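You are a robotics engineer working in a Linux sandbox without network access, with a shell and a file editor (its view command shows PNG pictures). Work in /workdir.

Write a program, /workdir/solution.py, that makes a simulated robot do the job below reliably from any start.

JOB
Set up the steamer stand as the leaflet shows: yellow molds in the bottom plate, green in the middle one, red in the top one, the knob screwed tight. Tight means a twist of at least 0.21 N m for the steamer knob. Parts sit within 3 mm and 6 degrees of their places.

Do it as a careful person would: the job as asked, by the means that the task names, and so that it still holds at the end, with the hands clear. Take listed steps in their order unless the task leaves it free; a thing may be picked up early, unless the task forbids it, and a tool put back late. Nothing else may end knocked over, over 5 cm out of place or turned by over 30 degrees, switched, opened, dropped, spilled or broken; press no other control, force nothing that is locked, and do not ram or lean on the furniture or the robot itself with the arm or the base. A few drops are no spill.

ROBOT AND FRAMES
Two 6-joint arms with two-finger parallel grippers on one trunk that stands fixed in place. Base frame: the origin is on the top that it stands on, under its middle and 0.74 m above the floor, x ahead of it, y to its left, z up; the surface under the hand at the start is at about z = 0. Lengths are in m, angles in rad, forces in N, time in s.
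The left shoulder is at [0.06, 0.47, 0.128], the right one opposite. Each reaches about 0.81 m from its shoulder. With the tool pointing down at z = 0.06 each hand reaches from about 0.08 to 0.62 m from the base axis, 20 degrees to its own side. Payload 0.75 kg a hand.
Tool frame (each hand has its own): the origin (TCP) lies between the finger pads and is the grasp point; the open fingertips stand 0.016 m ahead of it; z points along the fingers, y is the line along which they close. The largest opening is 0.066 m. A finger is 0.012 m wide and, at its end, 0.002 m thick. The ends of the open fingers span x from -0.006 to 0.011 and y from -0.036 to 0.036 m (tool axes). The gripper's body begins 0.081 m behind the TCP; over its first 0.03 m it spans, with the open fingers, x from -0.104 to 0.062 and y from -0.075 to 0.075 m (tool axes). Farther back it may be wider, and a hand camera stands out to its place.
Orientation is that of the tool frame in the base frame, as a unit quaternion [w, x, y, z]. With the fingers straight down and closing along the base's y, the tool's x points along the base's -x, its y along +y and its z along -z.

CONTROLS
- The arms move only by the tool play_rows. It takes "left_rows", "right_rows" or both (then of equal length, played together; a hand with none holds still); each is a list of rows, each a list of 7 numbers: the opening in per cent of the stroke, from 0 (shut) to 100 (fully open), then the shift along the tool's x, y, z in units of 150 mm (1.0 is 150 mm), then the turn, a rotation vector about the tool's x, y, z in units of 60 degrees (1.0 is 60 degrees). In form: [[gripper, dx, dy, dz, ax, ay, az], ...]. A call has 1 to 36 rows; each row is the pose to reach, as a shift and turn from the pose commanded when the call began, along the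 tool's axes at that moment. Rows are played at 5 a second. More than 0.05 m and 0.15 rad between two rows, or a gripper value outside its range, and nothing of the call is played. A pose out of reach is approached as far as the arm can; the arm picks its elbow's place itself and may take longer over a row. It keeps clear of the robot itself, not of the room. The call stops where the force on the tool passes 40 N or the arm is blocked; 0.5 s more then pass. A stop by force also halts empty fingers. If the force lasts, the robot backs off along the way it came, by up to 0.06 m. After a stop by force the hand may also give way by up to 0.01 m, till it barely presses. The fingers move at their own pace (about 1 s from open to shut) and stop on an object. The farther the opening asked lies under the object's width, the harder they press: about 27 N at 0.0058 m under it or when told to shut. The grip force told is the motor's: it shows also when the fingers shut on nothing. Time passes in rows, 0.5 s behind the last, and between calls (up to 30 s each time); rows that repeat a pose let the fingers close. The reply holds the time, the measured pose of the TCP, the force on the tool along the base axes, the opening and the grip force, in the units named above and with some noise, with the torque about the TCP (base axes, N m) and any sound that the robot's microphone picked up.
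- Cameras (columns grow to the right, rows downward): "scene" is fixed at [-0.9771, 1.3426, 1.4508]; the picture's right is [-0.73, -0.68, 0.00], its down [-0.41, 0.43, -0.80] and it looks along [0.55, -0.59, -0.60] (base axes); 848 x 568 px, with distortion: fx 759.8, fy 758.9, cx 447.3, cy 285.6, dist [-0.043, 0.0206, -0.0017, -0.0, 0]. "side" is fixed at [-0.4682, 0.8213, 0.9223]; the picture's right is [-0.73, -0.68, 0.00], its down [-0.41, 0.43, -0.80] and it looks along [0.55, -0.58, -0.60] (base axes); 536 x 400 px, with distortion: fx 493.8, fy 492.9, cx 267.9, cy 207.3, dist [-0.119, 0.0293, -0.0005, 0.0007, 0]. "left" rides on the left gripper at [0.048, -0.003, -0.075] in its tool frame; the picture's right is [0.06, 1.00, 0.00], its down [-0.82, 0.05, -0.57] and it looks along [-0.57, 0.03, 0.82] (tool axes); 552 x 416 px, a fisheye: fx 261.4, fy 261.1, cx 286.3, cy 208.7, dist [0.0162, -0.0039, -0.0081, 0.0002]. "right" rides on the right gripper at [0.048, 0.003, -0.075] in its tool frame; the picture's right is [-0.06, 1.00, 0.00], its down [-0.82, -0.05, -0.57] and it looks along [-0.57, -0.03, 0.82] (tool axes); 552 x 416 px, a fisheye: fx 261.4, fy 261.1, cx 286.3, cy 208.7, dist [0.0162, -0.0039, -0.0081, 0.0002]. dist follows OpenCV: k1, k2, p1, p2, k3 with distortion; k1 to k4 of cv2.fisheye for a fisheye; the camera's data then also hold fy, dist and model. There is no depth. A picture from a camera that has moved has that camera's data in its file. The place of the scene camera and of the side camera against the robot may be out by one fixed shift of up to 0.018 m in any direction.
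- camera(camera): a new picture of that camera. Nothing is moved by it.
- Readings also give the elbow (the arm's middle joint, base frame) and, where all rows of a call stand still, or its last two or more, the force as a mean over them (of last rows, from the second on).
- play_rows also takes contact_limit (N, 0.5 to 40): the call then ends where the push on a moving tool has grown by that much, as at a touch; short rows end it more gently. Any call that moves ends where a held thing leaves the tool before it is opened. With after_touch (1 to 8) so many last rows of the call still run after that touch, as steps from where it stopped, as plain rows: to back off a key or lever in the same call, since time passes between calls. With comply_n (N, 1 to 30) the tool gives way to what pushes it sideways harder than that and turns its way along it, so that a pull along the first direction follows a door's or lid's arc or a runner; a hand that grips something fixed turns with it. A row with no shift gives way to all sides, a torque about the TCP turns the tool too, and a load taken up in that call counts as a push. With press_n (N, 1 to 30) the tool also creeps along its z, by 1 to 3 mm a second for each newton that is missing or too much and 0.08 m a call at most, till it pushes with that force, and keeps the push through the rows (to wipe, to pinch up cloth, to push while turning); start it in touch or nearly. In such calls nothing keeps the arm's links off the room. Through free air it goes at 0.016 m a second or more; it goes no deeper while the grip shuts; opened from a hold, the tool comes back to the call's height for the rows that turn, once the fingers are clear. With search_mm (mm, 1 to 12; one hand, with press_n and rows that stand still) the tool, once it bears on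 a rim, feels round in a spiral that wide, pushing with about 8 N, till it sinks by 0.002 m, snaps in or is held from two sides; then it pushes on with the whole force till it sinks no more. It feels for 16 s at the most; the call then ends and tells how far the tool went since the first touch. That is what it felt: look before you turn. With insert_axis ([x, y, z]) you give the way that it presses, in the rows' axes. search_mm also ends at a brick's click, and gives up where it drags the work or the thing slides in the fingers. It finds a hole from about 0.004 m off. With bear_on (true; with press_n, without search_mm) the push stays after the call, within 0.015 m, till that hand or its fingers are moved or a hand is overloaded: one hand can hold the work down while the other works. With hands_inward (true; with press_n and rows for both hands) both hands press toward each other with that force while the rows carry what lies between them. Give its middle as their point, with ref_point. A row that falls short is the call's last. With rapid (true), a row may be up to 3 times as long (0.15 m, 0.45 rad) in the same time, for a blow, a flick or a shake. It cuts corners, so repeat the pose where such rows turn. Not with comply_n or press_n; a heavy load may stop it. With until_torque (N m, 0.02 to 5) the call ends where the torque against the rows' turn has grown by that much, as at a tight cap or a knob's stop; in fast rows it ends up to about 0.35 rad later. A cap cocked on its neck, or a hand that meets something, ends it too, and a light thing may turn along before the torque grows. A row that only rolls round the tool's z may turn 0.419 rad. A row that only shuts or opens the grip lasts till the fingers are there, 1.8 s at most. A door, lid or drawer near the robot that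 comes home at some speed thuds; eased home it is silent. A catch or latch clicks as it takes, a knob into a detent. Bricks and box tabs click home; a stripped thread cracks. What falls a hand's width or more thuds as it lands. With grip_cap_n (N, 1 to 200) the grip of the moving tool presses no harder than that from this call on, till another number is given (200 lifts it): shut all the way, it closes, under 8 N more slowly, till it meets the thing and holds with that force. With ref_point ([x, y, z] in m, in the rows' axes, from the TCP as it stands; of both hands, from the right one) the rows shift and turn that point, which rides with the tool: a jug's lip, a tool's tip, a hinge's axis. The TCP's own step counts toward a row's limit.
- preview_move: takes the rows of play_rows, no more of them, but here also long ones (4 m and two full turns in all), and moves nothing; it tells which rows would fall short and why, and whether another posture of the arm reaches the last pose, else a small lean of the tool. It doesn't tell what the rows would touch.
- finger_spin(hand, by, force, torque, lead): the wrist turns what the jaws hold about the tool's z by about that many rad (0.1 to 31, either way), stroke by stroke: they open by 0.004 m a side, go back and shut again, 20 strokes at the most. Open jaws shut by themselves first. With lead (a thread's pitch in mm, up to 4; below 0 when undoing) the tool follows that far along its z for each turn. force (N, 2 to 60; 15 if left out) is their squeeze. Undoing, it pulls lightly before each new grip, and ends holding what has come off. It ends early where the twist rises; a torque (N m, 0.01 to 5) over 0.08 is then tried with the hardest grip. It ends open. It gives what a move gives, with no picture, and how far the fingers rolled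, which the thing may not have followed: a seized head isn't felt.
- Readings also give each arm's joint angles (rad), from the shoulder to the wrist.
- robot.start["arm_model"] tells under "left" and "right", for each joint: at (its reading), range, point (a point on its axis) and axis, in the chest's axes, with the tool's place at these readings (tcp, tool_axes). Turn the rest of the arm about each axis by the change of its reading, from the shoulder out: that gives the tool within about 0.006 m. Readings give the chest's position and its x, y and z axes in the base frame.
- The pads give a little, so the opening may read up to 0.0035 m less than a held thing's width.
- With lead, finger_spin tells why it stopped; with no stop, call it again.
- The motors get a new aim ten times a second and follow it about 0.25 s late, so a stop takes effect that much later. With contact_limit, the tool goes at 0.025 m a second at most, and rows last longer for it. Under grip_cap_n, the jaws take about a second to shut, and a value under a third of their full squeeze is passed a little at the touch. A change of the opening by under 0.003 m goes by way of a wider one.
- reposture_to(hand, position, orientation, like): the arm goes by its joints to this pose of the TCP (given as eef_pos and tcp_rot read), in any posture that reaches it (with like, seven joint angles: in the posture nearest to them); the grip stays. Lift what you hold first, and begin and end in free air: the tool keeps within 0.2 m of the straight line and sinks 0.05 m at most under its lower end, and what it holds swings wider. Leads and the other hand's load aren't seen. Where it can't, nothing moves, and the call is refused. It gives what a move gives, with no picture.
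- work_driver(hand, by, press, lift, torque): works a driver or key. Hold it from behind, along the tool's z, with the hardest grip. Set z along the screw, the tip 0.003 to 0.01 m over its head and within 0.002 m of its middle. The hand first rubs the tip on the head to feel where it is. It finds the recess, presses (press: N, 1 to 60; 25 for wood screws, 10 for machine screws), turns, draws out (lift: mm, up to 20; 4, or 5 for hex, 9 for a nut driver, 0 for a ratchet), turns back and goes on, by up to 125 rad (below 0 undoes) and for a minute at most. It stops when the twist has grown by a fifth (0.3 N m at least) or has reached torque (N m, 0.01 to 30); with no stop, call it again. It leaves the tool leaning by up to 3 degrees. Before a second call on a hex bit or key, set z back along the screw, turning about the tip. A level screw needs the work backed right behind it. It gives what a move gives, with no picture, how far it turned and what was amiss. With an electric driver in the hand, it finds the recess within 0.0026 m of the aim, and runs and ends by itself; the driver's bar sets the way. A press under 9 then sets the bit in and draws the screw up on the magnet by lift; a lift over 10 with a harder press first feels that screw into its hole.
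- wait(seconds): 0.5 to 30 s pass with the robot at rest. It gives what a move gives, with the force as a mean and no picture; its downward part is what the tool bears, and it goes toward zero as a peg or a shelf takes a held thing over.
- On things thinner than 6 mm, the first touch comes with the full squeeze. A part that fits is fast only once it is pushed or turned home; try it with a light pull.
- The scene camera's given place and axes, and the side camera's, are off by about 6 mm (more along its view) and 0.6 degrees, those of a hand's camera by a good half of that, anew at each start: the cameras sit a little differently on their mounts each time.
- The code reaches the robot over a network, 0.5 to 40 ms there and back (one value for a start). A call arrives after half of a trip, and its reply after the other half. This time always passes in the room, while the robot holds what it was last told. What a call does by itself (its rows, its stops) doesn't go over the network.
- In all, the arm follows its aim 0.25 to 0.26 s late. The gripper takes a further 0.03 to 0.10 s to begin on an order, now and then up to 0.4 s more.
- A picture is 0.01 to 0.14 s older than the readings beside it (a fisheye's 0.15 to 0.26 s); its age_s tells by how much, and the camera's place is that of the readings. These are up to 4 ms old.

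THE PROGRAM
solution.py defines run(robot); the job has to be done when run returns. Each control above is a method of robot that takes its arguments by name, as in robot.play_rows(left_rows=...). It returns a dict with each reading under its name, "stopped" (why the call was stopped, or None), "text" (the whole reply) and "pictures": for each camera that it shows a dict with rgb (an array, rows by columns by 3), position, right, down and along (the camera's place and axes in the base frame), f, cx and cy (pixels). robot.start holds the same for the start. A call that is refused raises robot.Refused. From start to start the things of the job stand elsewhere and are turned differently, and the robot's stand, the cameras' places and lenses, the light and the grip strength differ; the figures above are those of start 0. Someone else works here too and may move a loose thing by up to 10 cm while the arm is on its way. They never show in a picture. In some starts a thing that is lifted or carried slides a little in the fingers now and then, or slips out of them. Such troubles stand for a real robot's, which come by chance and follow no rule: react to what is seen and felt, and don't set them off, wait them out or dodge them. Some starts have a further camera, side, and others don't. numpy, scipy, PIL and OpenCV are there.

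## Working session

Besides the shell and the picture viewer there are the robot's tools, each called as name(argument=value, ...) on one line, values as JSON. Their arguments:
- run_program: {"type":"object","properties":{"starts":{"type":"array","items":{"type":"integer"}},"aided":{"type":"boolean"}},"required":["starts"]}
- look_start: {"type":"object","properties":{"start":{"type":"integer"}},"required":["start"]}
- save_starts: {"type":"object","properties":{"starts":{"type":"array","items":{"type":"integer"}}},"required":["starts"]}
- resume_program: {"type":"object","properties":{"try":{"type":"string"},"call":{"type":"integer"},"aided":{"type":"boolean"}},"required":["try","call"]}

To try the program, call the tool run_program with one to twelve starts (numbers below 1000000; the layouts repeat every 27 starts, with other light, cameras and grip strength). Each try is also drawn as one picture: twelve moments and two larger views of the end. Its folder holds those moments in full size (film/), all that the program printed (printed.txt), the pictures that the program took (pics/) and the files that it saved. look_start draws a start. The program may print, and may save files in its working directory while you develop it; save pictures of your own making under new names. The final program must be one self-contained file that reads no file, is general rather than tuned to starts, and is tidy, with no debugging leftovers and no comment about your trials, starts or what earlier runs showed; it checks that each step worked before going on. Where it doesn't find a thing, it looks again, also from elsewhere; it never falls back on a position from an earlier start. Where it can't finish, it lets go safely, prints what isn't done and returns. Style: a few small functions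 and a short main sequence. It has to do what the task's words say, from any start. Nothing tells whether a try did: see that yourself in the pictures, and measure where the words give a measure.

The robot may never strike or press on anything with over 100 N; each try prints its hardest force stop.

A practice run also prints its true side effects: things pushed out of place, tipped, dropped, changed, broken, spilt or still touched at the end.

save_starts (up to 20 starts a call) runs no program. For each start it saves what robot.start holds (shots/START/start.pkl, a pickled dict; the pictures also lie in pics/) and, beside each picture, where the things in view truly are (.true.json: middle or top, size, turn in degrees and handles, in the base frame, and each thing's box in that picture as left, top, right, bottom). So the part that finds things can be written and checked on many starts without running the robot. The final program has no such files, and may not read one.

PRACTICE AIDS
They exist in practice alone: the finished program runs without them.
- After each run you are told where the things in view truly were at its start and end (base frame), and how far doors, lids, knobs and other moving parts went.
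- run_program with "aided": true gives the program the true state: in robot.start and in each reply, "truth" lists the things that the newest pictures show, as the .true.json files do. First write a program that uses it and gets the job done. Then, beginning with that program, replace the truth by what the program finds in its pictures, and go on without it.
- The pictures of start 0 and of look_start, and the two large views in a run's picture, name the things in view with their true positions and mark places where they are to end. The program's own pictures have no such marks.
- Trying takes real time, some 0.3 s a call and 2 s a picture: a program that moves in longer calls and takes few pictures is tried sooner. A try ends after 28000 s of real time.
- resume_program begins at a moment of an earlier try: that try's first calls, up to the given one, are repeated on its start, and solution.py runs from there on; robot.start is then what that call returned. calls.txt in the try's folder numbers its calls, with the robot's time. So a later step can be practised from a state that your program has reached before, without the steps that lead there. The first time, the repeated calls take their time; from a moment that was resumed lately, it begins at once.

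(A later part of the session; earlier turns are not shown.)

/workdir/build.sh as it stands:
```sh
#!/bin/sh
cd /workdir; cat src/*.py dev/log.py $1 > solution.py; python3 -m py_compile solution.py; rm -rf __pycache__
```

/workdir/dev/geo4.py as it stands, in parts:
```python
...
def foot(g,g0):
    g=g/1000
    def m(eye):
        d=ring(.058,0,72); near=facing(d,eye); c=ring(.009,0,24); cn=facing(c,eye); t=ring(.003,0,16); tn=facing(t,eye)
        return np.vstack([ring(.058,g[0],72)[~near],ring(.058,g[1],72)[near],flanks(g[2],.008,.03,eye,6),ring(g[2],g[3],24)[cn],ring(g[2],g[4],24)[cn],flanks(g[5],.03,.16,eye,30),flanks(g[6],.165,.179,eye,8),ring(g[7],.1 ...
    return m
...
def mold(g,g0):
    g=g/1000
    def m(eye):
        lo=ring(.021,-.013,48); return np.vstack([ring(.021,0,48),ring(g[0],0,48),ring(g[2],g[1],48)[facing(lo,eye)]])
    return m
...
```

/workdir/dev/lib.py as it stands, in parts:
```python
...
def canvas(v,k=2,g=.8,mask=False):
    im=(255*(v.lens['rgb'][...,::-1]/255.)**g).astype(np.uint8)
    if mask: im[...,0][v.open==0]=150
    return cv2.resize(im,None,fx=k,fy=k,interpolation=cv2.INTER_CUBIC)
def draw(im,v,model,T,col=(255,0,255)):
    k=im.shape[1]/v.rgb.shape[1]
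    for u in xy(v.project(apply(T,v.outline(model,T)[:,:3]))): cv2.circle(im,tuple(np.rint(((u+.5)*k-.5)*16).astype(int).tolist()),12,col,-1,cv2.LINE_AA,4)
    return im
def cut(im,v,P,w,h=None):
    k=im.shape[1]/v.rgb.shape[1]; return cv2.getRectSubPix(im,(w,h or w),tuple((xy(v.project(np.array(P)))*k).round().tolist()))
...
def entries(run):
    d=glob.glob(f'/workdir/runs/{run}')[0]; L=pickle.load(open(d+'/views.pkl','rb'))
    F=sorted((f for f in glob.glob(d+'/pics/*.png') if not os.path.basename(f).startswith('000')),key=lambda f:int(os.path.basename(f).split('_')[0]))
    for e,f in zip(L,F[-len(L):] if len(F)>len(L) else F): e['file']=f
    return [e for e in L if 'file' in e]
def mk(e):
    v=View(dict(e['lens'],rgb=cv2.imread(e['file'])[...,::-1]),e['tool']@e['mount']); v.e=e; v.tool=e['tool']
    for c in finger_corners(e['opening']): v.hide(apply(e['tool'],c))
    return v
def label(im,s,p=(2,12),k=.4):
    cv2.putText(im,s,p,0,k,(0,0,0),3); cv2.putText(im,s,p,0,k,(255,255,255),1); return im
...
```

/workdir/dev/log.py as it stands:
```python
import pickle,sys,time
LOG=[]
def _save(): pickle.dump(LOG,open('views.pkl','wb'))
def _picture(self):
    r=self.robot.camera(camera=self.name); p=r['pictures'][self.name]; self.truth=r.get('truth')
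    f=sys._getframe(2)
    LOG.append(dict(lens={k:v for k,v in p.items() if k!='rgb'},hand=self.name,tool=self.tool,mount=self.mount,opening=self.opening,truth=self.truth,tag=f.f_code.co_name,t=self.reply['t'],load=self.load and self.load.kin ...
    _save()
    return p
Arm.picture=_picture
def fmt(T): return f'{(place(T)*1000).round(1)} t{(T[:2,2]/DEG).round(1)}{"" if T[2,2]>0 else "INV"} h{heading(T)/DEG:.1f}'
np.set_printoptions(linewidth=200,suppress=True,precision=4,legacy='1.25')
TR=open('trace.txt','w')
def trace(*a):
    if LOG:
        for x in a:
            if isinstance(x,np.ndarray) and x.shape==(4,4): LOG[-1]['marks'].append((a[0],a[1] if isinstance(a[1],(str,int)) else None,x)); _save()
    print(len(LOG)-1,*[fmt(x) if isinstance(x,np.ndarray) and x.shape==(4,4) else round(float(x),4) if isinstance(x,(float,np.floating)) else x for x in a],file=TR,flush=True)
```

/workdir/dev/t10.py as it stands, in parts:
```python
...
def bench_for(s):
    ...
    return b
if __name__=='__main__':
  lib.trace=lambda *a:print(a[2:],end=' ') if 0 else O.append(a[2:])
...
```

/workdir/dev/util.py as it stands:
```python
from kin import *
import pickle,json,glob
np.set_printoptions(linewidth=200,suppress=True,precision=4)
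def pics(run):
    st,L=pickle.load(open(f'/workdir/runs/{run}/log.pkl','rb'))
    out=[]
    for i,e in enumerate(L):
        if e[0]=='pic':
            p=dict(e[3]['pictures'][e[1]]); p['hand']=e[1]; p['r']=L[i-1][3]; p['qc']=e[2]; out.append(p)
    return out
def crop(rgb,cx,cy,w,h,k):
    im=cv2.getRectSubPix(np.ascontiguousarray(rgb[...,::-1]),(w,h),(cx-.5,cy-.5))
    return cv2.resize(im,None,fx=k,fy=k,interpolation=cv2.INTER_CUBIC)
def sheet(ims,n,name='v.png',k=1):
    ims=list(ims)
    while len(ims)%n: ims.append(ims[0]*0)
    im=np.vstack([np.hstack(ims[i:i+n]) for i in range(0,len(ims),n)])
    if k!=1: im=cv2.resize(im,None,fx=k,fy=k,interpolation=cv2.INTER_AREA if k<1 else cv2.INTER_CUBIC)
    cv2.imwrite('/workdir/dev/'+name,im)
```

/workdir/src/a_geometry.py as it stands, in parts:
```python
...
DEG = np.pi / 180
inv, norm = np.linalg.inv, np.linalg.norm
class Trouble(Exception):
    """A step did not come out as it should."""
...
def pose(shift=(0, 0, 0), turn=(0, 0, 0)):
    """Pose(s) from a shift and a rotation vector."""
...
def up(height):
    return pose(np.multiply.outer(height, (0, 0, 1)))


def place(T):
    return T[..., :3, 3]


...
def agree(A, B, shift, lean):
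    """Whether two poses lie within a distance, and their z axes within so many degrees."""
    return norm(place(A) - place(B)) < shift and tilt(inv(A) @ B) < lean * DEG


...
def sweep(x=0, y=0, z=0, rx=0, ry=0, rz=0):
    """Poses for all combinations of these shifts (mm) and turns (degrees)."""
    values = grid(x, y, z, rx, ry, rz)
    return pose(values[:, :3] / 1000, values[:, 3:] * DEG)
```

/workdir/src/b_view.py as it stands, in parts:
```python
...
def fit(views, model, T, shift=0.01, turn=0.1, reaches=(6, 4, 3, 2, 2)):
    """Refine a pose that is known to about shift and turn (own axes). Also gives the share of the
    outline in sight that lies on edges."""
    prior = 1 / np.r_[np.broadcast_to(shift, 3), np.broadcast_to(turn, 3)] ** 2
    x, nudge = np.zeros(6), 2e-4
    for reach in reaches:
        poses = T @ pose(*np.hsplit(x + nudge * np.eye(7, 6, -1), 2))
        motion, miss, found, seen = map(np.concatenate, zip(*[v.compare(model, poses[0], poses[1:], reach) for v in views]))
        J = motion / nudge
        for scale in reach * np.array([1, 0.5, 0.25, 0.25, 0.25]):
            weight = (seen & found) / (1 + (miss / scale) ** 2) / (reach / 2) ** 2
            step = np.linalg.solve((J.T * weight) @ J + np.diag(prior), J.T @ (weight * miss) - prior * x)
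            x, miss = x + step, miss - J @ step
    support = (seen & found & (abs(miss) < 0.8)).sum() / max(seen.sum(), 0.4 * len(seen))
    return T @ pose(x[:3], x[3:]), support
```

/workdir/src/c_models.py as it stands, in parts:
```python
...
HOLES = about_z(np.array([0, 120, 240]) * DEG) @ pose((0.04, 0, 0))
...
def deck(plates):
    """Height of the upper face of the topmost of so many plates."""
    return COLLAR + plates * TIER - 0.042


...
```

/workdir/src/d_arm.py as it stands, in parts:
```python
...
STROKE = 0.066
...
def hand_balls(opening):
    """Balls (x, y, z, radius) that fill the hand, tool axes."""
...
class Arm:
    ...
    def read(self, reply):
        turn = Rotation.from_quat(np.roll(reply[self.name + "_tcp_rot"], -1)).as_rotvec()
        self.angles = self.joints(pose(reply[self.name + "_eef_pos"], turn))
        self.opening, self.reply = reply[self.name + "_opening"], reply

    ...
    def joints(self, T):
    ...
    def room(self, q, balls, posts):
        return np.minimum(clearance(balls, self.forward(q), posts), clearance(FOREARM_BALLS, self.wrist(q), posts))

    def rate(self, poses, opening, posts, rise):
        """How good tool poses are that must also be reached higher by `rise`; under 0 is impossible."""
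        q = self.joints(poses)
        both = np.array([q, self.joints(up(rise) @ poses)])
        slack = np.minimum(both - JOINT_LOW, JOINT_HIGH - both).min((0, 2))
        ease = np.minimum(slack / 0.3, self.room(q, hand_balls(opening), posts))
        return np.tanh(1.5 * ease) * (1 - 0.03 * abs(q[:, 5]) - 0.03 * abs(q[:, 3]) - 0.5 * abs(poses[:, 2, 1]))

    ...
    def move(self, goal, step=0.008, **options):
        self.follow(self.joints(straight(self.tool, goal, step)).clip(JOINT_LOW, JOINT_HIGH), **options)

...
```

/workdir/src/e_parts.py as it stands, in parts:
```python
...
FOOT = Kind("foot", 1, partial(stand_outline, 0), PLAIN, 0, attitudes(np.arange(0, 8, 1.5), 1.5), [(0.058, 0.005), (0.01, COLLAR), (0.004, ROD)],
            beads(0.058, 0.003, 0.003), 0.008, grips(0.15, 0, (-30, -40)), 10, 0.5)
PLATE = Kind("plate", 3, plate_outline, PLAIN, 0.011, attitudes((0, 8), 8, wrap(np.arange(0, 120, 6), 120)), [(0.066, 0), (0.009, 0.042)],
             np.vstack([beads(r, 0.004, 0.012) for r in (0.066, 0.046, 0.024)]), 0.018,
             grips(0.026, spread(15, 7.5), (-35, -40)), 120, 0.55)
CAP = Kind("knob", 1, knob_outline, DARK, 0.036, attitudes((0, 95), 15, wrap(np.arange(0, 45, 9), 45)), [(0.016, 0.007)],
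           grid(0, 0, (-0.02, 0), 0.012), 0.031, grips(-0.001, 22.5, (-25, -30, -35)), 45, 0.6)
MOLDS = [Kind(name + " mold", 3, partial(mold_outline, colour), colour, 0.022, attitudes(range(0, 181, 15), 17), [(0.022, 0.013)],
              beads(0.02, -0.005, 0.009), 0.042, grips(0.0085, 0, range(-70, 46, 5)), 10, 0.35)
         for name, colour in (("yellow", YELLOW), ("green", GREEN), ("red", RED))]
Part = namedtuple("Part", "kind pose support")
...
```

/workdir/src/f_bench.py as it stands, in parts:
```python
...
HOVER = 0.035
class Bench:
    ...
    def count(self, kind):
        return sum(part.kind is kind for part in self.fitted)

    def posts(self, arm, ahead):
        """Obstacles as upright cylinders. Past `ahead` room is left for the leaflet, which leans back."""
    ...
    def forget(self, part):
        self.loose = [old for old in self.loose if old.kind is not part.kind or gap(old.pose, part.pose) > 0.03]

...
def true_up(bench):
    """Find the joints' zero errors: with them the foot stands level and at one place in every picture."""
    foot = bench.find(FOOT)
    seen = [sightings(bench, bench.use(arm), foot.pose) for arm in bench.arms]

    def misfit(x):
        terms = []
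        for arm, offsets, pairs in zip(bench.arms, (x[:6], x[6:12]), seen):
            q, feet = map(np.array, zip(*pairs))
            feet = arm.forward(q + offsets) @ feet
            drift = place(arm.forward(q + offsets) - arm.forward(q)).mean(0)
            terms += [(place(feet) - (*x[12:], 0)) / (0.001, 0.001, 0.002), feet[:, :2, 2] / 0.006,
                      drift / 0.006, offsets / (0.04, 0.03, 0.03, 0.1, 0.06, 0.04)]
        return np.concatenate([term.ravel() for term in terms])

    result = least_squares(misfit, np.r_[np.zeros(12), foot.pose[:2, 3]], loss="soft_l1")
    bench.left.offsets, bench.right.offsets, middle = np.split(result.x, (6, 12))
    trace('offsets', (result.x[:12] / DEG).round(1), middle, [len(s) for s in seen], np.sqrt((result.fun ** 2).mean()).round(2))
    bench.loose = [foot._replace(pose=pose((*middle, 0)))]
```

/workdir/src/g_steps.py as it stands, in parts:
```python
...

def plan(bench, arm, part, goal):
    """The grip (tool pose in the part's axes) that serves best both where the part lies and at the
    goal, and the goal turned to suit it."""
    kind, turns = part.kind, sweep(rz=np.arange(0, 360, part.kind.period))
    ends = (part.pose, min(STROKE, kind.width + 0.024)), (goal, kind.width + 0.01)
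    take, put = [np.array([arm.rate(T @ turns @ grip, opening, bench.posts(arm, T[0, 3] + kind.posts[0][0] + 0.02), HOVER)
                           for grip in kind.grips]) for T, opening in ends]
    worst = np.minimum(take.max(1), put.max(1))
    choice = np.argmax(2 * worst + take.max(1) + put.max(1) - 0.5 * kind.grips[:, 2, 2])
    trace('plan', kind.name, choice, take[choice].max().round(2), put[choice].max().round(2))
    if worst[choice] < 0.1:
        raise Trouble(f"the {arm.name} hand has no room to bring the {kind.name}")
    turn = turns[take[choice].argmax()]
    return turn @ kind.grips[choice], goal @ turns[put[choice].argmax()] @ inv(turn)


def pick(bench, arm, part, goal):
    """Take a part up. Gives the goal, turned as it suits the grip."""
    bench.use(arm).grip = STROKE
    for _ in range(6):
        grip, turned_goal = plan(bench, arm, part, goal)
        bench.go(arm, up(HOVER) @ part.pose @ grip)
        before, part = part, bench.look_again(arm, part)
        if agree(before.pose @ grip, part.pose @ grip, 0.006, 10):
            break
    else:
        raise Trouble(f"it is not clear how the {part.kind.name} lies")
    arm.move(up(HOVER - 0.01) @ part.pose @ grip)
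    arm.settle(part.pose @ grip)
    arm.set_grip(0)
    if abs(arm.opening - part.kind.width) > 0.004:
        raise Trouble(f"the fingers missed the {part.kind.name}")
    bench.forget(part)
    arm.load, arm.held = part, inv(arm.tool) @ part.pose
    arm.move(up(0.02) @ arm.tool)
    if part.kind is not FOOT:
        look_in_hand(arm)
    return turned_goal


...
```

View /workdir/dev/v.png

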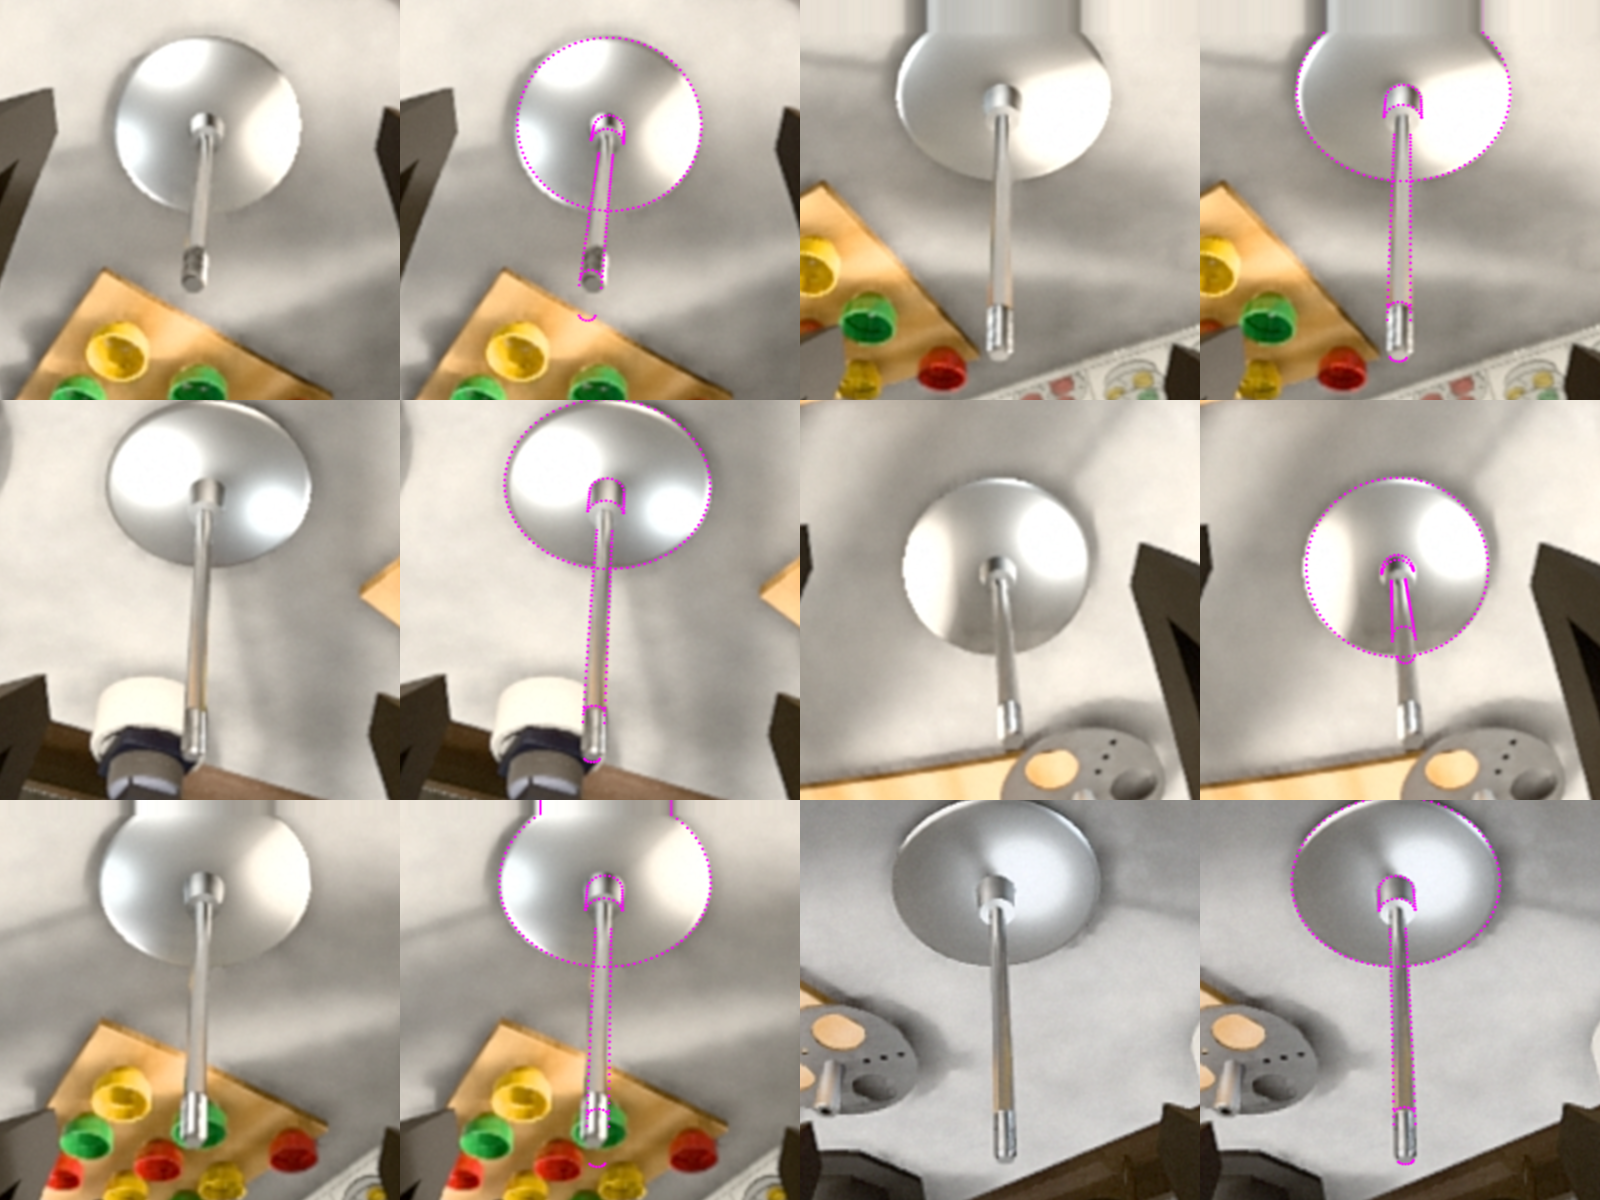

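```bash
cd /workdir && cat > dev/s3.py <<'EOF'
from t10 import *
b=bench_for(9); S=(.259,.04)
b.stand=pose((*S,0),(0,0,-111*DEG)); b.fitted=[Part(FOOT,np.eye(4),1),Part(PLATE,up(deck(1)),1),Part(MOLDS[0],up(deck(1))@HOLES[2],1)]
p=Part(MOLDS[0],pose((.1931,-.1467,.0135),(-4*DEG,-37*DEG,0)),1); b.forget(p); b.loose.append(p)
arm=b.right; turns=sweep(rz=np.arange(0,360,10)); posts=b.posts(arm,.3)
for g,lean in zip(p.kind.grips,range(-70,46,5)):
    if lean%10: continue
    P=p.pose@turns@g; r=arm.rate(P,.066,posts,HOVER); i=r.argmax(); q=arm.joints(P[i])
    rooms=[arm.room(q[None],hand_balls(.066),posts[j:j+1])[0] for j in range(len(posts))]
    print(lean,r[i].round(2),i*10,q.round(2),posts[np.argmin(rooms)],min(rooms).round(2),[arm.rate(b.stand@up(deck(1))@h@turns@g,.052,posts,HOVER).max().round(2) for h in HOLES])
EOF
cd dev && python3 s3.py
```

```text
-70 0.65 350 [ 0.9   0.33  1.95  0.56  1.19 -2.39] [0.   0.   9.   0.01] 0.63 [np.float64(0.63), np.float64(0.64), np.float64(-0.53)]
-60 0.7 350 [ 0.98  0.25  2.    0.43  1.07 -2.25] [0.   0.   9.   0.01] 0.7 [np.float64(0.57), np.float64(0.58), np.float64(0.27)]
-50 0.77 350 [ 1.07  0.19  2.04  0.28  0.96 -2.08] [0.   0.   9.   0.01] 0.82 [np.float64(0.54), np.float64(0.54), np.float64(0.54)]
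-40 0.83 350 [ 1.17  0.16  2.08  0.08  0.88 -1.86] [0.   0.   9.   0.01] 0.98 [np.float64(0.56), np.float64(0.55), np.float64(0.55)]
-30 0.81 350 [ 1.28  0.14  2.11 -0.16  0.84 -1.6 ] [0.   0.   9.   0.01] 0.91 [np.float64(0.64), np.float64(0.6), np.float64(0.6)]
-20 0.76 350 [ 1.38  0.15  2.13 -0.4   0.85 -1.33] [0.   0.   9.   0.01] 0.77 [np.float64(0.17), np.float64(0.17), np.float64(0.17)]
-10 0.71 350 [ 1.48  0.19  2.14 -0.62  0.91 -1.08] [0.   0.   9.   0.01] 0.66 [np.float64(-0.24), np.float64(-0.24), np.float64(-0.24)]
0 0.67 350 [ 1.57  0.25  2.13 -0.79  1.01 -0.87] [0.   0.   9.   0.01] 0.61 [np.float64(0.18), np.float64(0.2), np.float64(0.2)]
10 0.68 170 [ 1.46  0.18  2.14 -0.62  0.91  2.04] [0.   0.   9.   0.01] 0.66 [np.float64(0.74), np.float64(0.75), np.float64(0.75)]
20 0.75 170 [ 1.36  0.15  2.12 -0.4   0.85  1.79] [0.   0.   9.   0.01] 0.77 [np.float64(0.66), np.float64(0.67), np.float64(0.67)]
30 0.82 170 [ 1.25  0.14  2.1  -0.16  0.84  1.52] [0.   0.   9.   0.01] 0.91 [np.float64(0.6), np.float64(0.6), np.float64(0.6)]
40 0.85 170 [1.15 0.16 2.07 0.08 0.88 1.26] [0.   0.   9.   0.01] 0.98 [np.float64(0.56), np.float64(0.56), np.float64(0.56)]
```

```bash
cd /workdir && ls runs/012_start9 runs/012_start9/film && tail -5 runs/012_start9/calls.txt && python3 -c "
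import pickle
L=pickle.load(open('runs/012_start9/views.pkl','rb'))
for t in L[-1]['truth'][:4]: print(t)
"
```

```text
runs/012_start9:
calls.txt
film
film.png
pics
printed.txt
solution.py
trace.txt
views.pkl

runs/012_start9/film:
00_0s.png
01_20s.png
02_42s.png
03_54s.png
04_76s.png
05_96s.png
06_118s.png
07_140s.png
08_166s.png
09_185s.png
10_219s.png
11_250s.png
130 245.8 s play_rows
131 247.1 s play_rows
132 248.2 s play_rows
133 250.2 s play_rows
134 250.2 s camera
{'name': 'steamer foot', 'centre': [0.257, 0.046, 0.091], 'size': [0.116, 0.116, 0.181], 'yaw': 63.0, 'tilt': 0, 'foot_top_z': [0.0, 0.181]}
{'name': 'steamer plate', 'centre': [0.222, 0.427, 0.033], 'size': [0.132, 0.132, 0.045], 'yaw': 3.0, 'tilt': 0, 'foot_top_z': [0.01, 0.055]}
{'name': 'batter mold', 'centre': [0.196, -0.145, 0.019], 'size': [0.044, 0.042, 0.027], 'yaw': -53.0, 'tilt': 38, 'foot_top_z': [-0.011, 0.048]}
{'name': 'batter mold', 'centre': [0.231, 0.075, 0.033], 'size': [0.044, 0.042, 0.027], 'yaw': 75.0, 'tilt': 0, 'foot_top_z': [0.019, 0.046]}
```

```bash
cd /workdir && python3 - <<'EOF'
import re
def sub(f,a,b,n=1):
    s=open(f).read(); assert a in s,(f,a); open(f,'w').write(s.replace(a,b))
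sub('src/b_view.py','max(seen.sum(), 0.4 * len(seen))','max(seen.sum(), 0.4 * len(seen) / len(views))')
for f in ('e_parts','f_bench','g_steps'):
    s=open(f'src/{f}.py').read(); s=s.replace('fmt(','('); open(f'src/{f}.py','w').write(s)
sub('src/e_parts.py',"trace('in hand', kind.name, (inv(arm.tool @ arm.held) @ T), [round(f[1], 2) for f in fits], arm.opening)","trace('in hand', kind.name, T, 'slid', fmt(inv(arm.tool @ arm.held) @ T), [round(f[1], 2) for f in fits], arm.opening)")
sub('src/f_bench.py',"trace('stand', (T),","trace('stand', self.count(PLATE), T,")
sub('src/f_bench.py','''    result = least_squares(misfit, np.r_[np.zeros(12), foot.pose[:2, 3]], loss="soft_l1")
''','''    rough = least_squares(misfit, np.r_[np.zeros(12), foot.pose[:2, 3]], loss="soft_l1")
    result = least_squares(misfit, rough.x, loss="cauchy")
''')
sub('src/f_bench.py',"np.sqrt((result.fun ** 2).mean()).round(2))","np.percentile(abs(result.fun), (50, 75, 90)).round(2))")
sub('src/g_steps.py','''    ends = (part.pose, min(STROKE, kind.width + 0.024)), (goal, kind.width + 0.01)''','''    ends = (part.pose, kind.width + GAPE), (up(0.003) @ goal, kind.width + 0.01)''')
sub('src/g_steps.py','''    if worst[choice] < 0.1:
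        raise Trouble(f"the {arm.name} hand has no room to bring the {kind.name}")
''','')
sub('src/g_steps.py','''goal @ turns[put[choice].argmax()] @ inv(turn)
''','''goal @ turns[put[choice].argmax()] @ inv(turn), worst[choice] > 0
''')
sub('src/g_steps.py','''    goal, and the goal turned to suit it."""''','''    goal, the goal turned to suit it, and whether there is room for it."""''')
sub('src/g_steps.py','grip, turned_goal = plan','grip, turned_goal, possible = plan')
sub('src/g_steps.py','if agree(before.pose @ grip','if possible and agree(before.pose @ grip')
sub('src/g_steps.py','it is not clear how the {part.kind.name} lies','there is no sure way to grip the {part.kind.name}')
sub('src/g_steps.py','''    arm.move(up(HOVER - 0.01) @ part.pose @ grip)
''','''    arm.grip = part.kind.width + GAPE
    arm.move(up(HOVER - 0.01) @ part.pose @ grip)
''')
sub('src/g_steps.py','''def plan(''','''GAPE = 0.018                                            # how much wider than a part the fingers come down


def plan(''')
sub('src/g_steps.py',"trace('seated', (inv(bench.stand @ seat) @ mold.pose),","trace('seated', kind.name, mold.pose, 'off', fmt(inv(bench.stand @ seat) @ mold.pose),")
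EOF
cat >> dev/log.py <<'EOF'
def verdict(robot):
    T={}
    for c in ('scene','left','right'):
        for t in robot.camera(camera=c).get('truth') or []: T[t['name'],tuple(t['centre'])]=t
        if not T: return
    T=list(T.values()); F=[t for t in T if t['name']=='steamer foot'][0]; c0=np.array([*F['centre'][:2],0])
    for n in ('steamer foot','steamer plate','batter mold','steamer knob'):
        print('END',n[-5:],*[f"r{1000*np.hypot(*(t['centre']-c0)[:2]):.0f} z{1000*t['centre'][2]:.0f} t{t['tilt']}"+(f" y{t['yaw']%(120 if 'pl' in n else 360):.0f}" if 'mold' not in n else '')+';' for t in sorted(T,key=lambda t:t['centre'][2]) if t['name']==n],file=TR,flush=True)
_run=run
def run(robot):
    try: _run(robot)
    except Exception as e:
        import traceback; trace('CRASH',traceback.format_exc()[-900:] if not isinstance(e,Trouble) else e)
    verdict(robot)
EOF
cat > dev/ed.py <<'EOF'
def sub(f,a,b):
    import glob; f=glob.glob(f'/workdir/src/{f}*')[0]
    s=open(f).read(); assert s.count(a)==1,(f,a,s.count(a)); open(f,'w').write(s.replace(a,b))
EOF
./build.sh
```

```text
(no output)
```

run_program(starts=[0,9], aided=true)

```text
start 0: the program ran to its end; ended at 227 s after 107 calls; force stops 0; side effects: none; picture: runs/013_start0/film.png
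truly, at the start (base frame, m): steamer foot middle [0.223, 0.068, 0.091], turned 30.0 degrees; steamer plate middle [0.217, 0.468, 0.033], turned -179.0 degrees; batter mold middle [0.245, -0.101, 0.024], turned -95.0 degrees; batter mold middle [0.302, -0.241, 0.024], turned -95.0 degrees; batter mold middle [0.378, -0.18, 0.024], turned -95.0 degrees; steamer plate middle [0.201, 0.259, 0.033], turned 29.0 degrees; batter mold middle [0.239, -0.167, 0.024], turned -95.0 degrees; batter mold middle [0.315, -0.107, 0.024], turned -95.0 degrees; batter mold middle [0.372, -0.247, 0.024], turned -95.0 degrees; steamer plate middle [0.399, 0.347, 0.033], turned -32.0 degrees; batter mold middle [0.233, -0.234, 0.024], turned -95.0 degrees; batter mold middle [0.309, -0.174, 0.024], turned -95.0 degrees; batter mold middle [0.404, -0.101, 0.024], turned -109.0 degrees; steamer knob middle [0.296, -0.311, 0.028], turned -95.0 degrees; steamer mold board middle [0.305, -0.207, 0.005], turned -95.0 degrees; steamer stand leaflet middle [0.586, -0.038, 0.133], turned -87.0 degrees
truly, at the end (base frame, m): steamer foot middle [0.223, 0.068, 0.091], turned 30.0 degrees; steamer plate middle [0.217, 0.468, 0.033], turned -179.0 degrees; batter mold middle [0.245, -0.101, 0.024], turned -95.0 degrees; batter mold middle [0.302, -0.241, 0.024], turned -95.0 degrees; batter mold middle [0.378, -0.18, 0.024], turned -95.0 degrees; steamer plate middle [0.223, 0.068, 0.053], turned 103.0 degrees; batter mold middle [0.239, -0.167, 0.024], turned -95.0 degrees; batter mold middle [0.315, -0.107, 0.024], turned -95.0 degrees; batter mold middle [0.372, -0.247, 0.024], turned -95.0 degrees; steamer plate middle [0.399, 0.347, 0.033], turned -32.0 degrees; batter mold middle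 [0.233, -0.234, 0.024], turned -95.0 degrees; batter mold middle [0.309, -0.174, 0.024], turned -95.0 degrees; batter mold middle [0.404, -0.101, 0.024], turned -109.0 degrees; steamer knob middle [0.296, -0.311, 0.028], turned -95.0 degrees; steamer mold board middle [0.305, -0.207, 0.005], turned -95.0 degrees; steamer plate board middle [0.333, 0.349, 0.005], turned -92.0 degrees

start 9: the program ran to its end; ended at 631 s after 357 calls; force stops 0; side effects: st mold21 is still touched; picture: runs/013_start9/film.png
truly, at the start (base frame, m): steamer foot middle [0.319, -0.005, 0.091], turned 71.0 degrees; steamer plate middle [0.222, 0.427, 0.033], turned 3.0 degrees; batter mold middle [0.196, -0.145, 0.019], turned -53.0 degrees; batter mold middle [0.316, -0.289, 0.024], turned -91.0 degrees; batter mold middle [0.443, -0.217, 0.018], turned -93.0 degrees; steamer plate middle [0.282, 0.252, 0.033], turned -86.0 degrees; batter mold middle [0.246, -0.221, 0.024], turned -91.0 degrees; batter mold middle [0.317, -0.155, 0.024], turned -91.0 degrees; batter mold middle [0.386, -0.289, 0.024], turned -91.0 degrees; steamer plate middle [0.406, 0.335, 0.033], turned -26.0 degrees; batter mold middle [0.246, -0.288, 0.024], turned -91.0 degrees; batter mold middle [0.316, -0.222, 0.024], turned -91.0 degrees; batter mold middle [0.442, -0.161, 0.018], turned -7.0 degrees; steamer knob middle [0.315, -0.36, 0.028], turned -91.0 degrees; steamer mold board middle [0.316, -0.255, 0.005], turned -91.0 degrees; steamer plate board middle [0.341, 0.33, 0.005], turned -86.0 degrees
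truly, at the end (base frame, m): steamer foot middle [0.257, 0.044, 0.091], turned 63.0 degrees; steamer plate middle [0.258, 0.043, 0.143], turned -149.0 degrees; batter mold middle [0.24, 0.007, 0.033], turned 142.0 degrees; batter mold middle [0.236, 0.076, 0.038], turned 58.0 degrees; batter mold middle [0.296, 0.048, 0.037], turned 5.0 degrees; steamer plate middle [0.257, 0.043, 0.053], turned -25.0 degrees; batter mold middle [0.299, 0.042, 0.078], turned -52.0 degrees; batter mold middle [0.237, 0.01, 0.078], turned -77.0 degrees; batter mold middle [0.24, 0.078, 0.078], turned 1.0 degrees; steamer plate middle [0.258, 0.043, 0.098], turned -152.0 degrees; batter mold middle [0.246, -0.288, 0.024], turned -91.0 degrees; batter mold middle [0.237, 0.078, 0.133], turned 7.0 degrees; batter mold middle [0.442, -0.161, 0.018], turned -7.0 degrees; steamer knob middle [0.315, -0.36, 0.028], turned -91.0 degrees; steamer plate board middle [0.341, 0.33, 0.005], turned -86.0 degrees; shipping label middle [0.245, 0.62, 0.075], turned -90.0 degrees
```

```bash
cd /workdir; grep -v " seen " runs/013_start0/trace.txt | cut -c1-170; echo; grep -v " seen " runs/013_start9/trace.txt | tail -25 | cut -c1-170
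```

```text
0 camera True
1 camera True
16 offsets [-0.2  0.1  0.1  0.5  0.1  2.9 -0.2  0.2 -0.7  0.9  0.4 -3.5] [0.2223 0.0695] [7, 7] [0.42 0.81 1.61]
20 foot to [222.3  54.5   0. ] t[0. 0.] h-0.0
20 plan plate 0 0.9 0.98
21 again plate [199.  259.2  11.5] t[ 0.4 -0. ] h-61.1 0.89
22 in hand plate [201.7 259.5  33.6] t[-0.  -0.4] h-66.6 slid [0.5 1.  1. ] t[ 0.  -0.3] h-5.5 [0.86, 0.86] 0.0163
23 in hand plate [304.  127.1 201.8] t[ 0.4 -0.5] h13.4 slid [-0.1  0.3  0.1] t[0.1 0. ] h0.0 [0.82, 0.82] 0.0163
24 in hand plate [221.2  70.9 200.1] t[ 0.7 -0.8] h13.6 slid [ 0.   0.1 -0. ] t[-0.  -0.1] h0.0 [0.81, 0.81] 0.016
24 stand 0 [222.1  69.2   0.2] t[ 0.1 -0.1] h-106.7 0.57 tip [222.5  69.  181.2]
24 peck [0. 0. 0.] True [-0.4 -0.5 -5.9] [0.2, 0.5, 1.9]
24 down True [-0.   0.1 -0.5] [0.4, -1.2, 2.8]
25 stand 1 [222.   68.9  -0.4] t[ 0.3 -0.1] h-107.3 0.65 tip [222.9  68.6 180.5]
25 plan yellow mold 18 0.98 0.87
26 again yellow mold [245.5 -99.5  18.2] t[13.5 16. ] h-0.2 0.62
26 plan yellow mold 18 0.85 0.87
27 again yellow mold [ 240.2 -103.5   23.5] t[37.7 36.9] h19.3 0.58
27 plan yellow mold 8 0.78 0.78
28 again yellow mold [245.2 -99.1  26.1] t[ 0.8 -2.8] h-7.0 0.82
28 plan yellow mold 18 0.98 0.87
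29 again yellow mold [244.9 -98.8  20.8] t[15.8 10.1] h-4.4 0.68
29 plan yellow mold 18 0.9 0.87
30 again yellow mold [ 240.  -101.5   24.3] t[46.1 27.8] h17.5 0.62
30 plan yellow mold 8 0.79 0.78
31 again yellow mold [ 242.4 -100.4   22. ] t[24.1 10.2] h-3.9 0.74
31 CRASH there is no sure way to grip the yellow mold
END  foot r0 z91 t0 y30;
END plate r400 z33 t0 y61; r330 z33 t0 y88; r0 z53 t0 y103;
END  mold r170 z24 t0; r319 z24 t0; r292 z24 t0; r236 z24 t0; r198 z24 t0; r348 z24 t0; r302 z24 t0; r257 z24 t0; r248 z24 t0;
END  knob r386 z28 t0 y265;

63 stand 2 [258.9  37.6  -0.7] t[-0.1  0.2] h-123.6 0.61 tip [258.6  38.1 180.3]
63 down False [0.2 0.4 6.2]
64 stand 2 [258.2  37.1  -0.3] t[-0.   0.1] h-123.5 0.66 tip [258.1  37.6 180.7]
64 seated green mold [236.3   4.6  79. ] t[-0.5 -0.8] h16.5 off [0.4 0.5 1.2] t[-0.7 -0.7] h-0.1 0.73
64 plan plate 2 0.88 0.99
65 again plate [225.8 423.   12.5] t[ 0.  -0.1] h32.4 0.95
66 in hand plate [227.1 420.   34.4] t[-0.   0.7] h31.8 slid [-0.3 -0.2  0.1] t[-0.1  0. ] h0.1 [0.85, 0.85] 0.017
67 in hand plate [161.    4.9 196.6] t[0.4 2.5] h-112.1 slid [ 1.6  1.1 -4.3] t[-2.6 -1.3] h11.9 [0.2, 0.79] 0.0162
68 in hand plate [257.2  36.7 197.2] t[0.2 2.4] h-111.8 slid [-0. -0.  0.] t[ 0.1 -0.1] h0.1 [0.75, 0.75] 0.0162
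68 stand 2 [257.5  36.3  -3.3] t[0.1 0.1] h-120.9 0.43 tip [257.7  36.6 177.7]
68 peck [0. 0. 0.] True [-0.4  0.2 -7.9] [0.3, -0.2, 1.6]
68 down True [ 0.2 -0.4  1.6] [-1.2, 2.1, 7.8]
69 stand 3 [257.5  37.4  -2.1] t[-0.  -0.2] h-119.7 0.72 tip [257.3  36.9 178.9]
69 plan red mold 17 0.98 0.91
70 again red mold [ 311.5 -226.9   23.6] t[-1.3 -0.6] h1.8 0.75
70 plan red mold 11 0.94 0.96
71 again red mold [ 312.  -228.4   23.2] t[-1.1  0.7] h1.7 0.72
72 in hand red mold [ 313.3 -227.7   41.6] t[-1.4 -0.1] h1.6 slid [ 1.1  0.1 -0.4] t[-0.3 -0.7] h0.0 [0.76, 0.76] 0.0429
73 in hand red mold [238.6  71.4 145.3] t[-1.   1.3] h100.4 slid [-0.3 -0.3 -0.1] t[0.7 1. ] h-0.0 [0.53, 0.54] 0.0429
73 stand 3 [258.1  37.9   0.5] t[0.2 0.3] h-120.1 0.73 tip [258.8  38.7 181.5]
73 CRASH the right hand met something
END  foot r0 z91 t0 y63;
END plate r1 z53 t0 y95; r1 z98 t0 y88; r1 z143 t0 y91;
END  mold r276 z18 t24; r332 z24 t0; r41 z33 t0; r39 z37 t18; r38 z38 t20; r42 z78 t0; r39 z78 t0; r38 z78 t0; r39 z133 t2;
END  knob r408 z28 t0 y269;
```

```bash
cd /workdir && grep -v " seen " runs/013_start9/trace.txt | head -n -25 | sed 's/in hand \([a-z ]*\)\[.*slid/in hand \1 slid/' | cut -c1-150; ls -l --time-style=full-iso runs/013_start*/ runs/013_start9/pics | awk '{print $7,$9}' | sed -n '1,30p' | tr '\n' ' '
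```

```text
0 camera True
1 camera True
16 offsets [ 1.3 -0.1  0.2 -5.4 -1.5 -1.7 -0.8 -0.5  0.8  0.   1.2  2.2] [ 0.3174 -0.0116] [7, 6] [0.5  0.99 1.67]
20 foot to [257.4  38.4   0. ] t[0. 0.] h-0.0
20 plan foot 0 0.99 0.98
21 again foot [318.9 -11.9  -1.3] t[-0.3  0.2] h-0.2 0.56
21 plan plate 0 0.91 0.99
22 again plate [283.7 246.4  11.9] t[ 0.2 -0.2] h-56.4 0.98
23 in hand plate  slid [ 0.2  0.1 -0.1] t[ 0.  -0.1] h-0.1 [0.93, 0.93] 0.0171
24 in hand plate  slid [-0.1  0.2  0. ] t[ 0.1 -0. ] h-0.0 [0.8, 0.8] 0.0171
25 in hand plate  slid [0. 0. 0.] t[-0.  0.] h0.1 [0.85, 0.85] 0.0171
25 stand 0 [256.9  36.   -1.9] t[-0.   0.3] h-111.2 0.73 tip [256.8  37.  179.1]
25 peck [0. 0. 0.] True [ 0.2  0.2 -6.8] [-0.1, -0.5, 1.3]
25 down True [ 0.3  0.4 -0.3] [0.4, 0.6, 2.5]
26 stand 1 [256.8  37.7  -2.2] t[0.3 0.1] h-111.3 0.6 tip [257.6  38.  178.8]
26 plan yellow mold 18 0.95 0.91
27 again yellow mold [ 315.3 -296.6    8.2] t[ 7.2 -5. ] h-0.6 0.14
27 plan yellow mold 19 0.97 0.91
28 again yellow mold [ 323.4 -321.1   25.5] t[0.2 0.8] h-0.4 0.9
29 in hand yellow mold  slid [3.  2.1 1.5] t[-15.4 -16.7] h2.7 [0.59, 0.66] 0.0426
30 in hand yellow mold  slid [0.  0.5 0.1] t[-2.5  0.8] h-0.0 [0.61, 0.63] 0.0426
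30 stand 1 [259.6  37.1  -0.7] t[0.1 0.3] h-112.1 0.68 tip [259.8  38.  180.3]
30 down False [0.4 0.9 7.7]
31 stand 1 [260.2  36.8  -0.7] t[0.1 0.2] h-116.0 0.7 tip [260.6  37.5 180.3]
31 seated yellow mold [237.8  68.   40.8] t[-17.4  21.5] h146.4 off [-1.2  1.8  8.6] t[26.6 -6.9] h2.4 0.6
31 plan yellow mold 18 0.26 0.91
32 again yellow mold [ 439.6 -223.1   19.2] t[24.7  4.9] h0.9 0.83
33 in hand yellow mold  slid [1.  0.7 0.8] t[-0.4 -0.4] h-0.1 [0.68, 0.68] 0.0422
34 in hand yellow mold  slid [-2.2 -1.3  0.9] t[15.5  8.7] h0.7 [0.68, 0.74] 0.0422
34 stand 1 [256.9  39.4   1.6] t[0.6 0.1] h-115.5 0.73 tip [258.7  39.6 182.6]
34 down False [-0.2  0.5 13.9]
35 stand 1 [256.8  39.3   2.4] t[0.5 0. ] h-115.1 0.75 tip [258.4  39.5 183.4]
35 seated yellow mold [298.5  41.8  38. ] t[-0.1 -1.9] h94.3 off [-1.1 -1.4  3. ] t[-1.9  0.8] h-0.7 0.83
35 plan yellow mold 21 0.89 0.9
36 again yellow mold [ 192.  -150.6   18.5] t[-31.2   2.4] h5.3 0.92
36 plan yellow mold 19 0.94 0.91
37 again yellow mold [ 191.1 -152.5   18. ] t[-22.8  13.7] h-0.2 0.89
37 plan yellow mold 19 0.93 0.91
38 again yellow mold [ 192.4 -149.9   19.4] t[-33.2   2.3] h5.0 0.98
38 plan yellow mold 19 0.94 0.91
39 again yellow mold [ 192.5 -151.    19.1] t[-33.    4.9] h3.3 0.85
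40 in hand yellow mold  slid [ 0.2  0.7 -0.4] t[-1.1 -6.6] h0.1 [0.53, 0.55] 0.0422
41 in hand yellow mold  slid [-1.8  0.5 -3.5] t[3.6 1.2] h-0.0 [0.58, 0.6] 0.0422
41 stand 1 [258.6  37.5  -0.7] t[ 0.4 -0. ] h-115.6 0.71 tip [260.   37.3 180.3]
41 down True [-0.   0.6  5.3]
42 stand 1 [258.4  37.6  -0.5] t[0.5 0. ] h-115.7 0.71 tip [259.8  37.7 180.5]
42 seated yellow mold [241.3   4.1  35. ] t[ -3.5 -10.1] h-164.5 off [-0.6 -2.4  2.3] t[6.3 8.8] h1.3 0.78
42 plan plate 2 0.91 0.99
43 again plate [410.2 328.2  11.9] t[-0.3  0.2] h3.4 0.95
44 in hand plate  slid [ 0.1  0.2 -0.2] t[-0.  -0.2] h0.1 [0.93, 0.93] 0.017
45 in hand plate  slid [-0.2 -0.2  0. ] t[ 0.  -0.1] h0.2 [0.75, 0.75] 0.017
46 in hand plate  slid [ 0.1  0.  -0. ] t[0. 0.] h0.1 [0.82, 0.82] 0.017
46 stand 1 [257.1  38.2  -0.3] t[ 0.1 -0.3] h-120.4 0.56 tip [257.3  37.3 180.7]
46 peck [0. 0. 0.] True [ 0.1  0.5 -4.6] [0.5, -0.5, 2.2]
46 down True [-0.   0.4  2.1] [0.1, 0.0, 1.8]
47 stand 2 [257.5  37.3  -2.1] t[-0.   0.1] h-120.7 0.65 tip [257.4  37.5 178.9]
47 plan green mold 19 0.92 0.91
48 again green mold [ 380.  -294.7   24.8] t[  0.4 -12.9] h-0.6 0.71
48 plan green mold 19 0.96 0.91
49 again green mold [ 379.6 -294.3   23.6] t[-0.7 -7.8] h-0.7 0.64
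50 in hand green mold  slid [-0.8  0.5  3.3] t[-0.1 -2.2] h-0.0 [0.63, 0.66] 0.041
51 in hand green mold  slid [ 0.   0.3 -0.5] t[ 1.4 -3.2] h-0.0 [0.67, 0.68] 0.041
51 stand 2 [258.7  37.9  -0.9] t[0.4 0.1] h-121.2 0.62 tip [260.1  38.2 180.1]
51 down False [0.7 0.9 6.3]
52 stand 2 [259.1  38.1   0.2] t[ 0.3 -0.1] h-123.9 0.62 tip [260.2  37.9 181.2]
52 seated green mold [240.8  73.5  81. ] t[10.8  2.6] h88.8 off [-0.5  1.3  2.7] t[  3.4 -10.2] h2.7 0.77
52 plan green mold 18 0.95 0.91
53 again green mold [ 243.1 -223.5   21.5] t[-3.9 -9.7] h0.2 0.61
53 plan green mold 18 0.99 0.91
54 again green mold [ 244.2 -221.5   19.5] t[-15.5 -30.4] h5.3 0.71
54 plan green mold 19 0.94 0.91
55 again green mold [ 241.8 -225.7   23.5] t[ 0.1 -1.1] h-1.6 0.73
55 plan green mold 11 0.94 0.93
56 again green mold [ 242.2 -225.7   24.5] t[ 0.3 -1.4] h-1.8 0.74
57 in hand green mold  slid [ 0.3  1.4 -1.2] t[ 1.1 -0.7] h-0.0 [0.73, 0.68] 0.0422
58 in hand green mold  slid [ 0.2 -0.3  0.1] t[-0.5  0.6] h-0.0 [0.79, 0.78] 0.0422
58 stand 2 [258.5  38.4   1.1] t[0.1 0.2] h-123.7 0.68 tip [258.7  38.9 182.1]
58 down True [1.  1.3 2.8]
59 stand 2 [258.2  38.5   1.4] t[0.2 0.1] h-123.2 0.65 tip [258.7  38.7 182.4]
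59 seated green mold [299.3  36.6  80. ] t[ 0.9 -1.6] h36.1 off [ 0.9 -0.4  0.8] t[-0.4 -1.8] h-0.7 0.71
59 plan green mold 9 0.94 0.98
60 again green mold [ 313.1 -160.5   25.1] t[-0.   1.4] h0.6 0.67
60 plan green mold 12 0.98 0.99
61 again green mold [ 313.4 -160.8   24.4] t[-0.4 -1.1] h0.8 0.78
62 in hand green mold  slid [ 1.4  2.4 -0.6] t[0. 0.] h0.0 [0.7, 0.69] 0.041
63 in hand green mold  slid [-0.4 -0.3  0.4] t[0.3 0.1] h0.1 [0.83, 0.83] 0.0408
    00:00:00.000000000 calls.txt 03:13:12.383675556 film 00:00:00.000000000 film.png 03:12:57.319794854 pics 03:07:48.761853512 printed.txt 03:07:48.256402680 solution.py 03:12:57.331676232 trace.txt 03:12:53.381565378 views.pkl       00:00:00.000000000 calls.txt 03:22:39.291650097 film 00:00:00.000000000 film.png 03:21:50.390035255 pics 03:07:48.669427352 printed.txt 03:07:48.142010816 solution.py 03:21:50.399652293 trace.txt 03:21:43.807652589 views.pkl       00:00:00.000000000 000_left.json 00:00:00.000000000 000_left.png 00:00:00.000000000 000_right.json 00:00:00.000000000 000_right.png 00:00:00.000000000 000_scene.json 00:00:00.000000000 000_scene.png 
```

```bash
cd /workdir && cat > dev/show.py <<'EOF'
from lib import *
import sys
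K={k.name:k for k in (FOOT,PLATE,CAP,*MOLDS)}
def tiles(run,idx,what=None,w=330,raw=True,k=2):
    E=entries(run); ims=[]
    for i in idx:
        v=mk(E[i]); im=canvas(v,k); a=im.copy(); P=None
        for tag,name,T in E[i]['marks']:
            if name is None or (what and tag not in what): continue
            draw(im,v,K[name].model if name in K else partial(stand_outline,name),T); P=place(T) if name in K else place(T@up(deck(name))) if P is None else P
        if w==0: ims+=[label(im,f'{i}',k=.8,p=(2,25))]; continue
        if raw: ims.append(label(cut(a,v,P,w),f'{run} {i}'))
        ims.append(label(cut(im,v,P,w),f'{i}'))
    return ims
if __name__=='__main__':
    sheet(tiles(sys.argv[1],map(int,sys.argv[2:]),w=0,k=1.25),2)
EOF
cd dev && python3 -c "
from show import *
sheet(tiles('013_start0',(26,27,28,31),['again'],260)+tiles('013_start9',(29,34,35,54,57),['again','in hand','seated'],260,k=1.5),6)"
```

```text
(no output)
```

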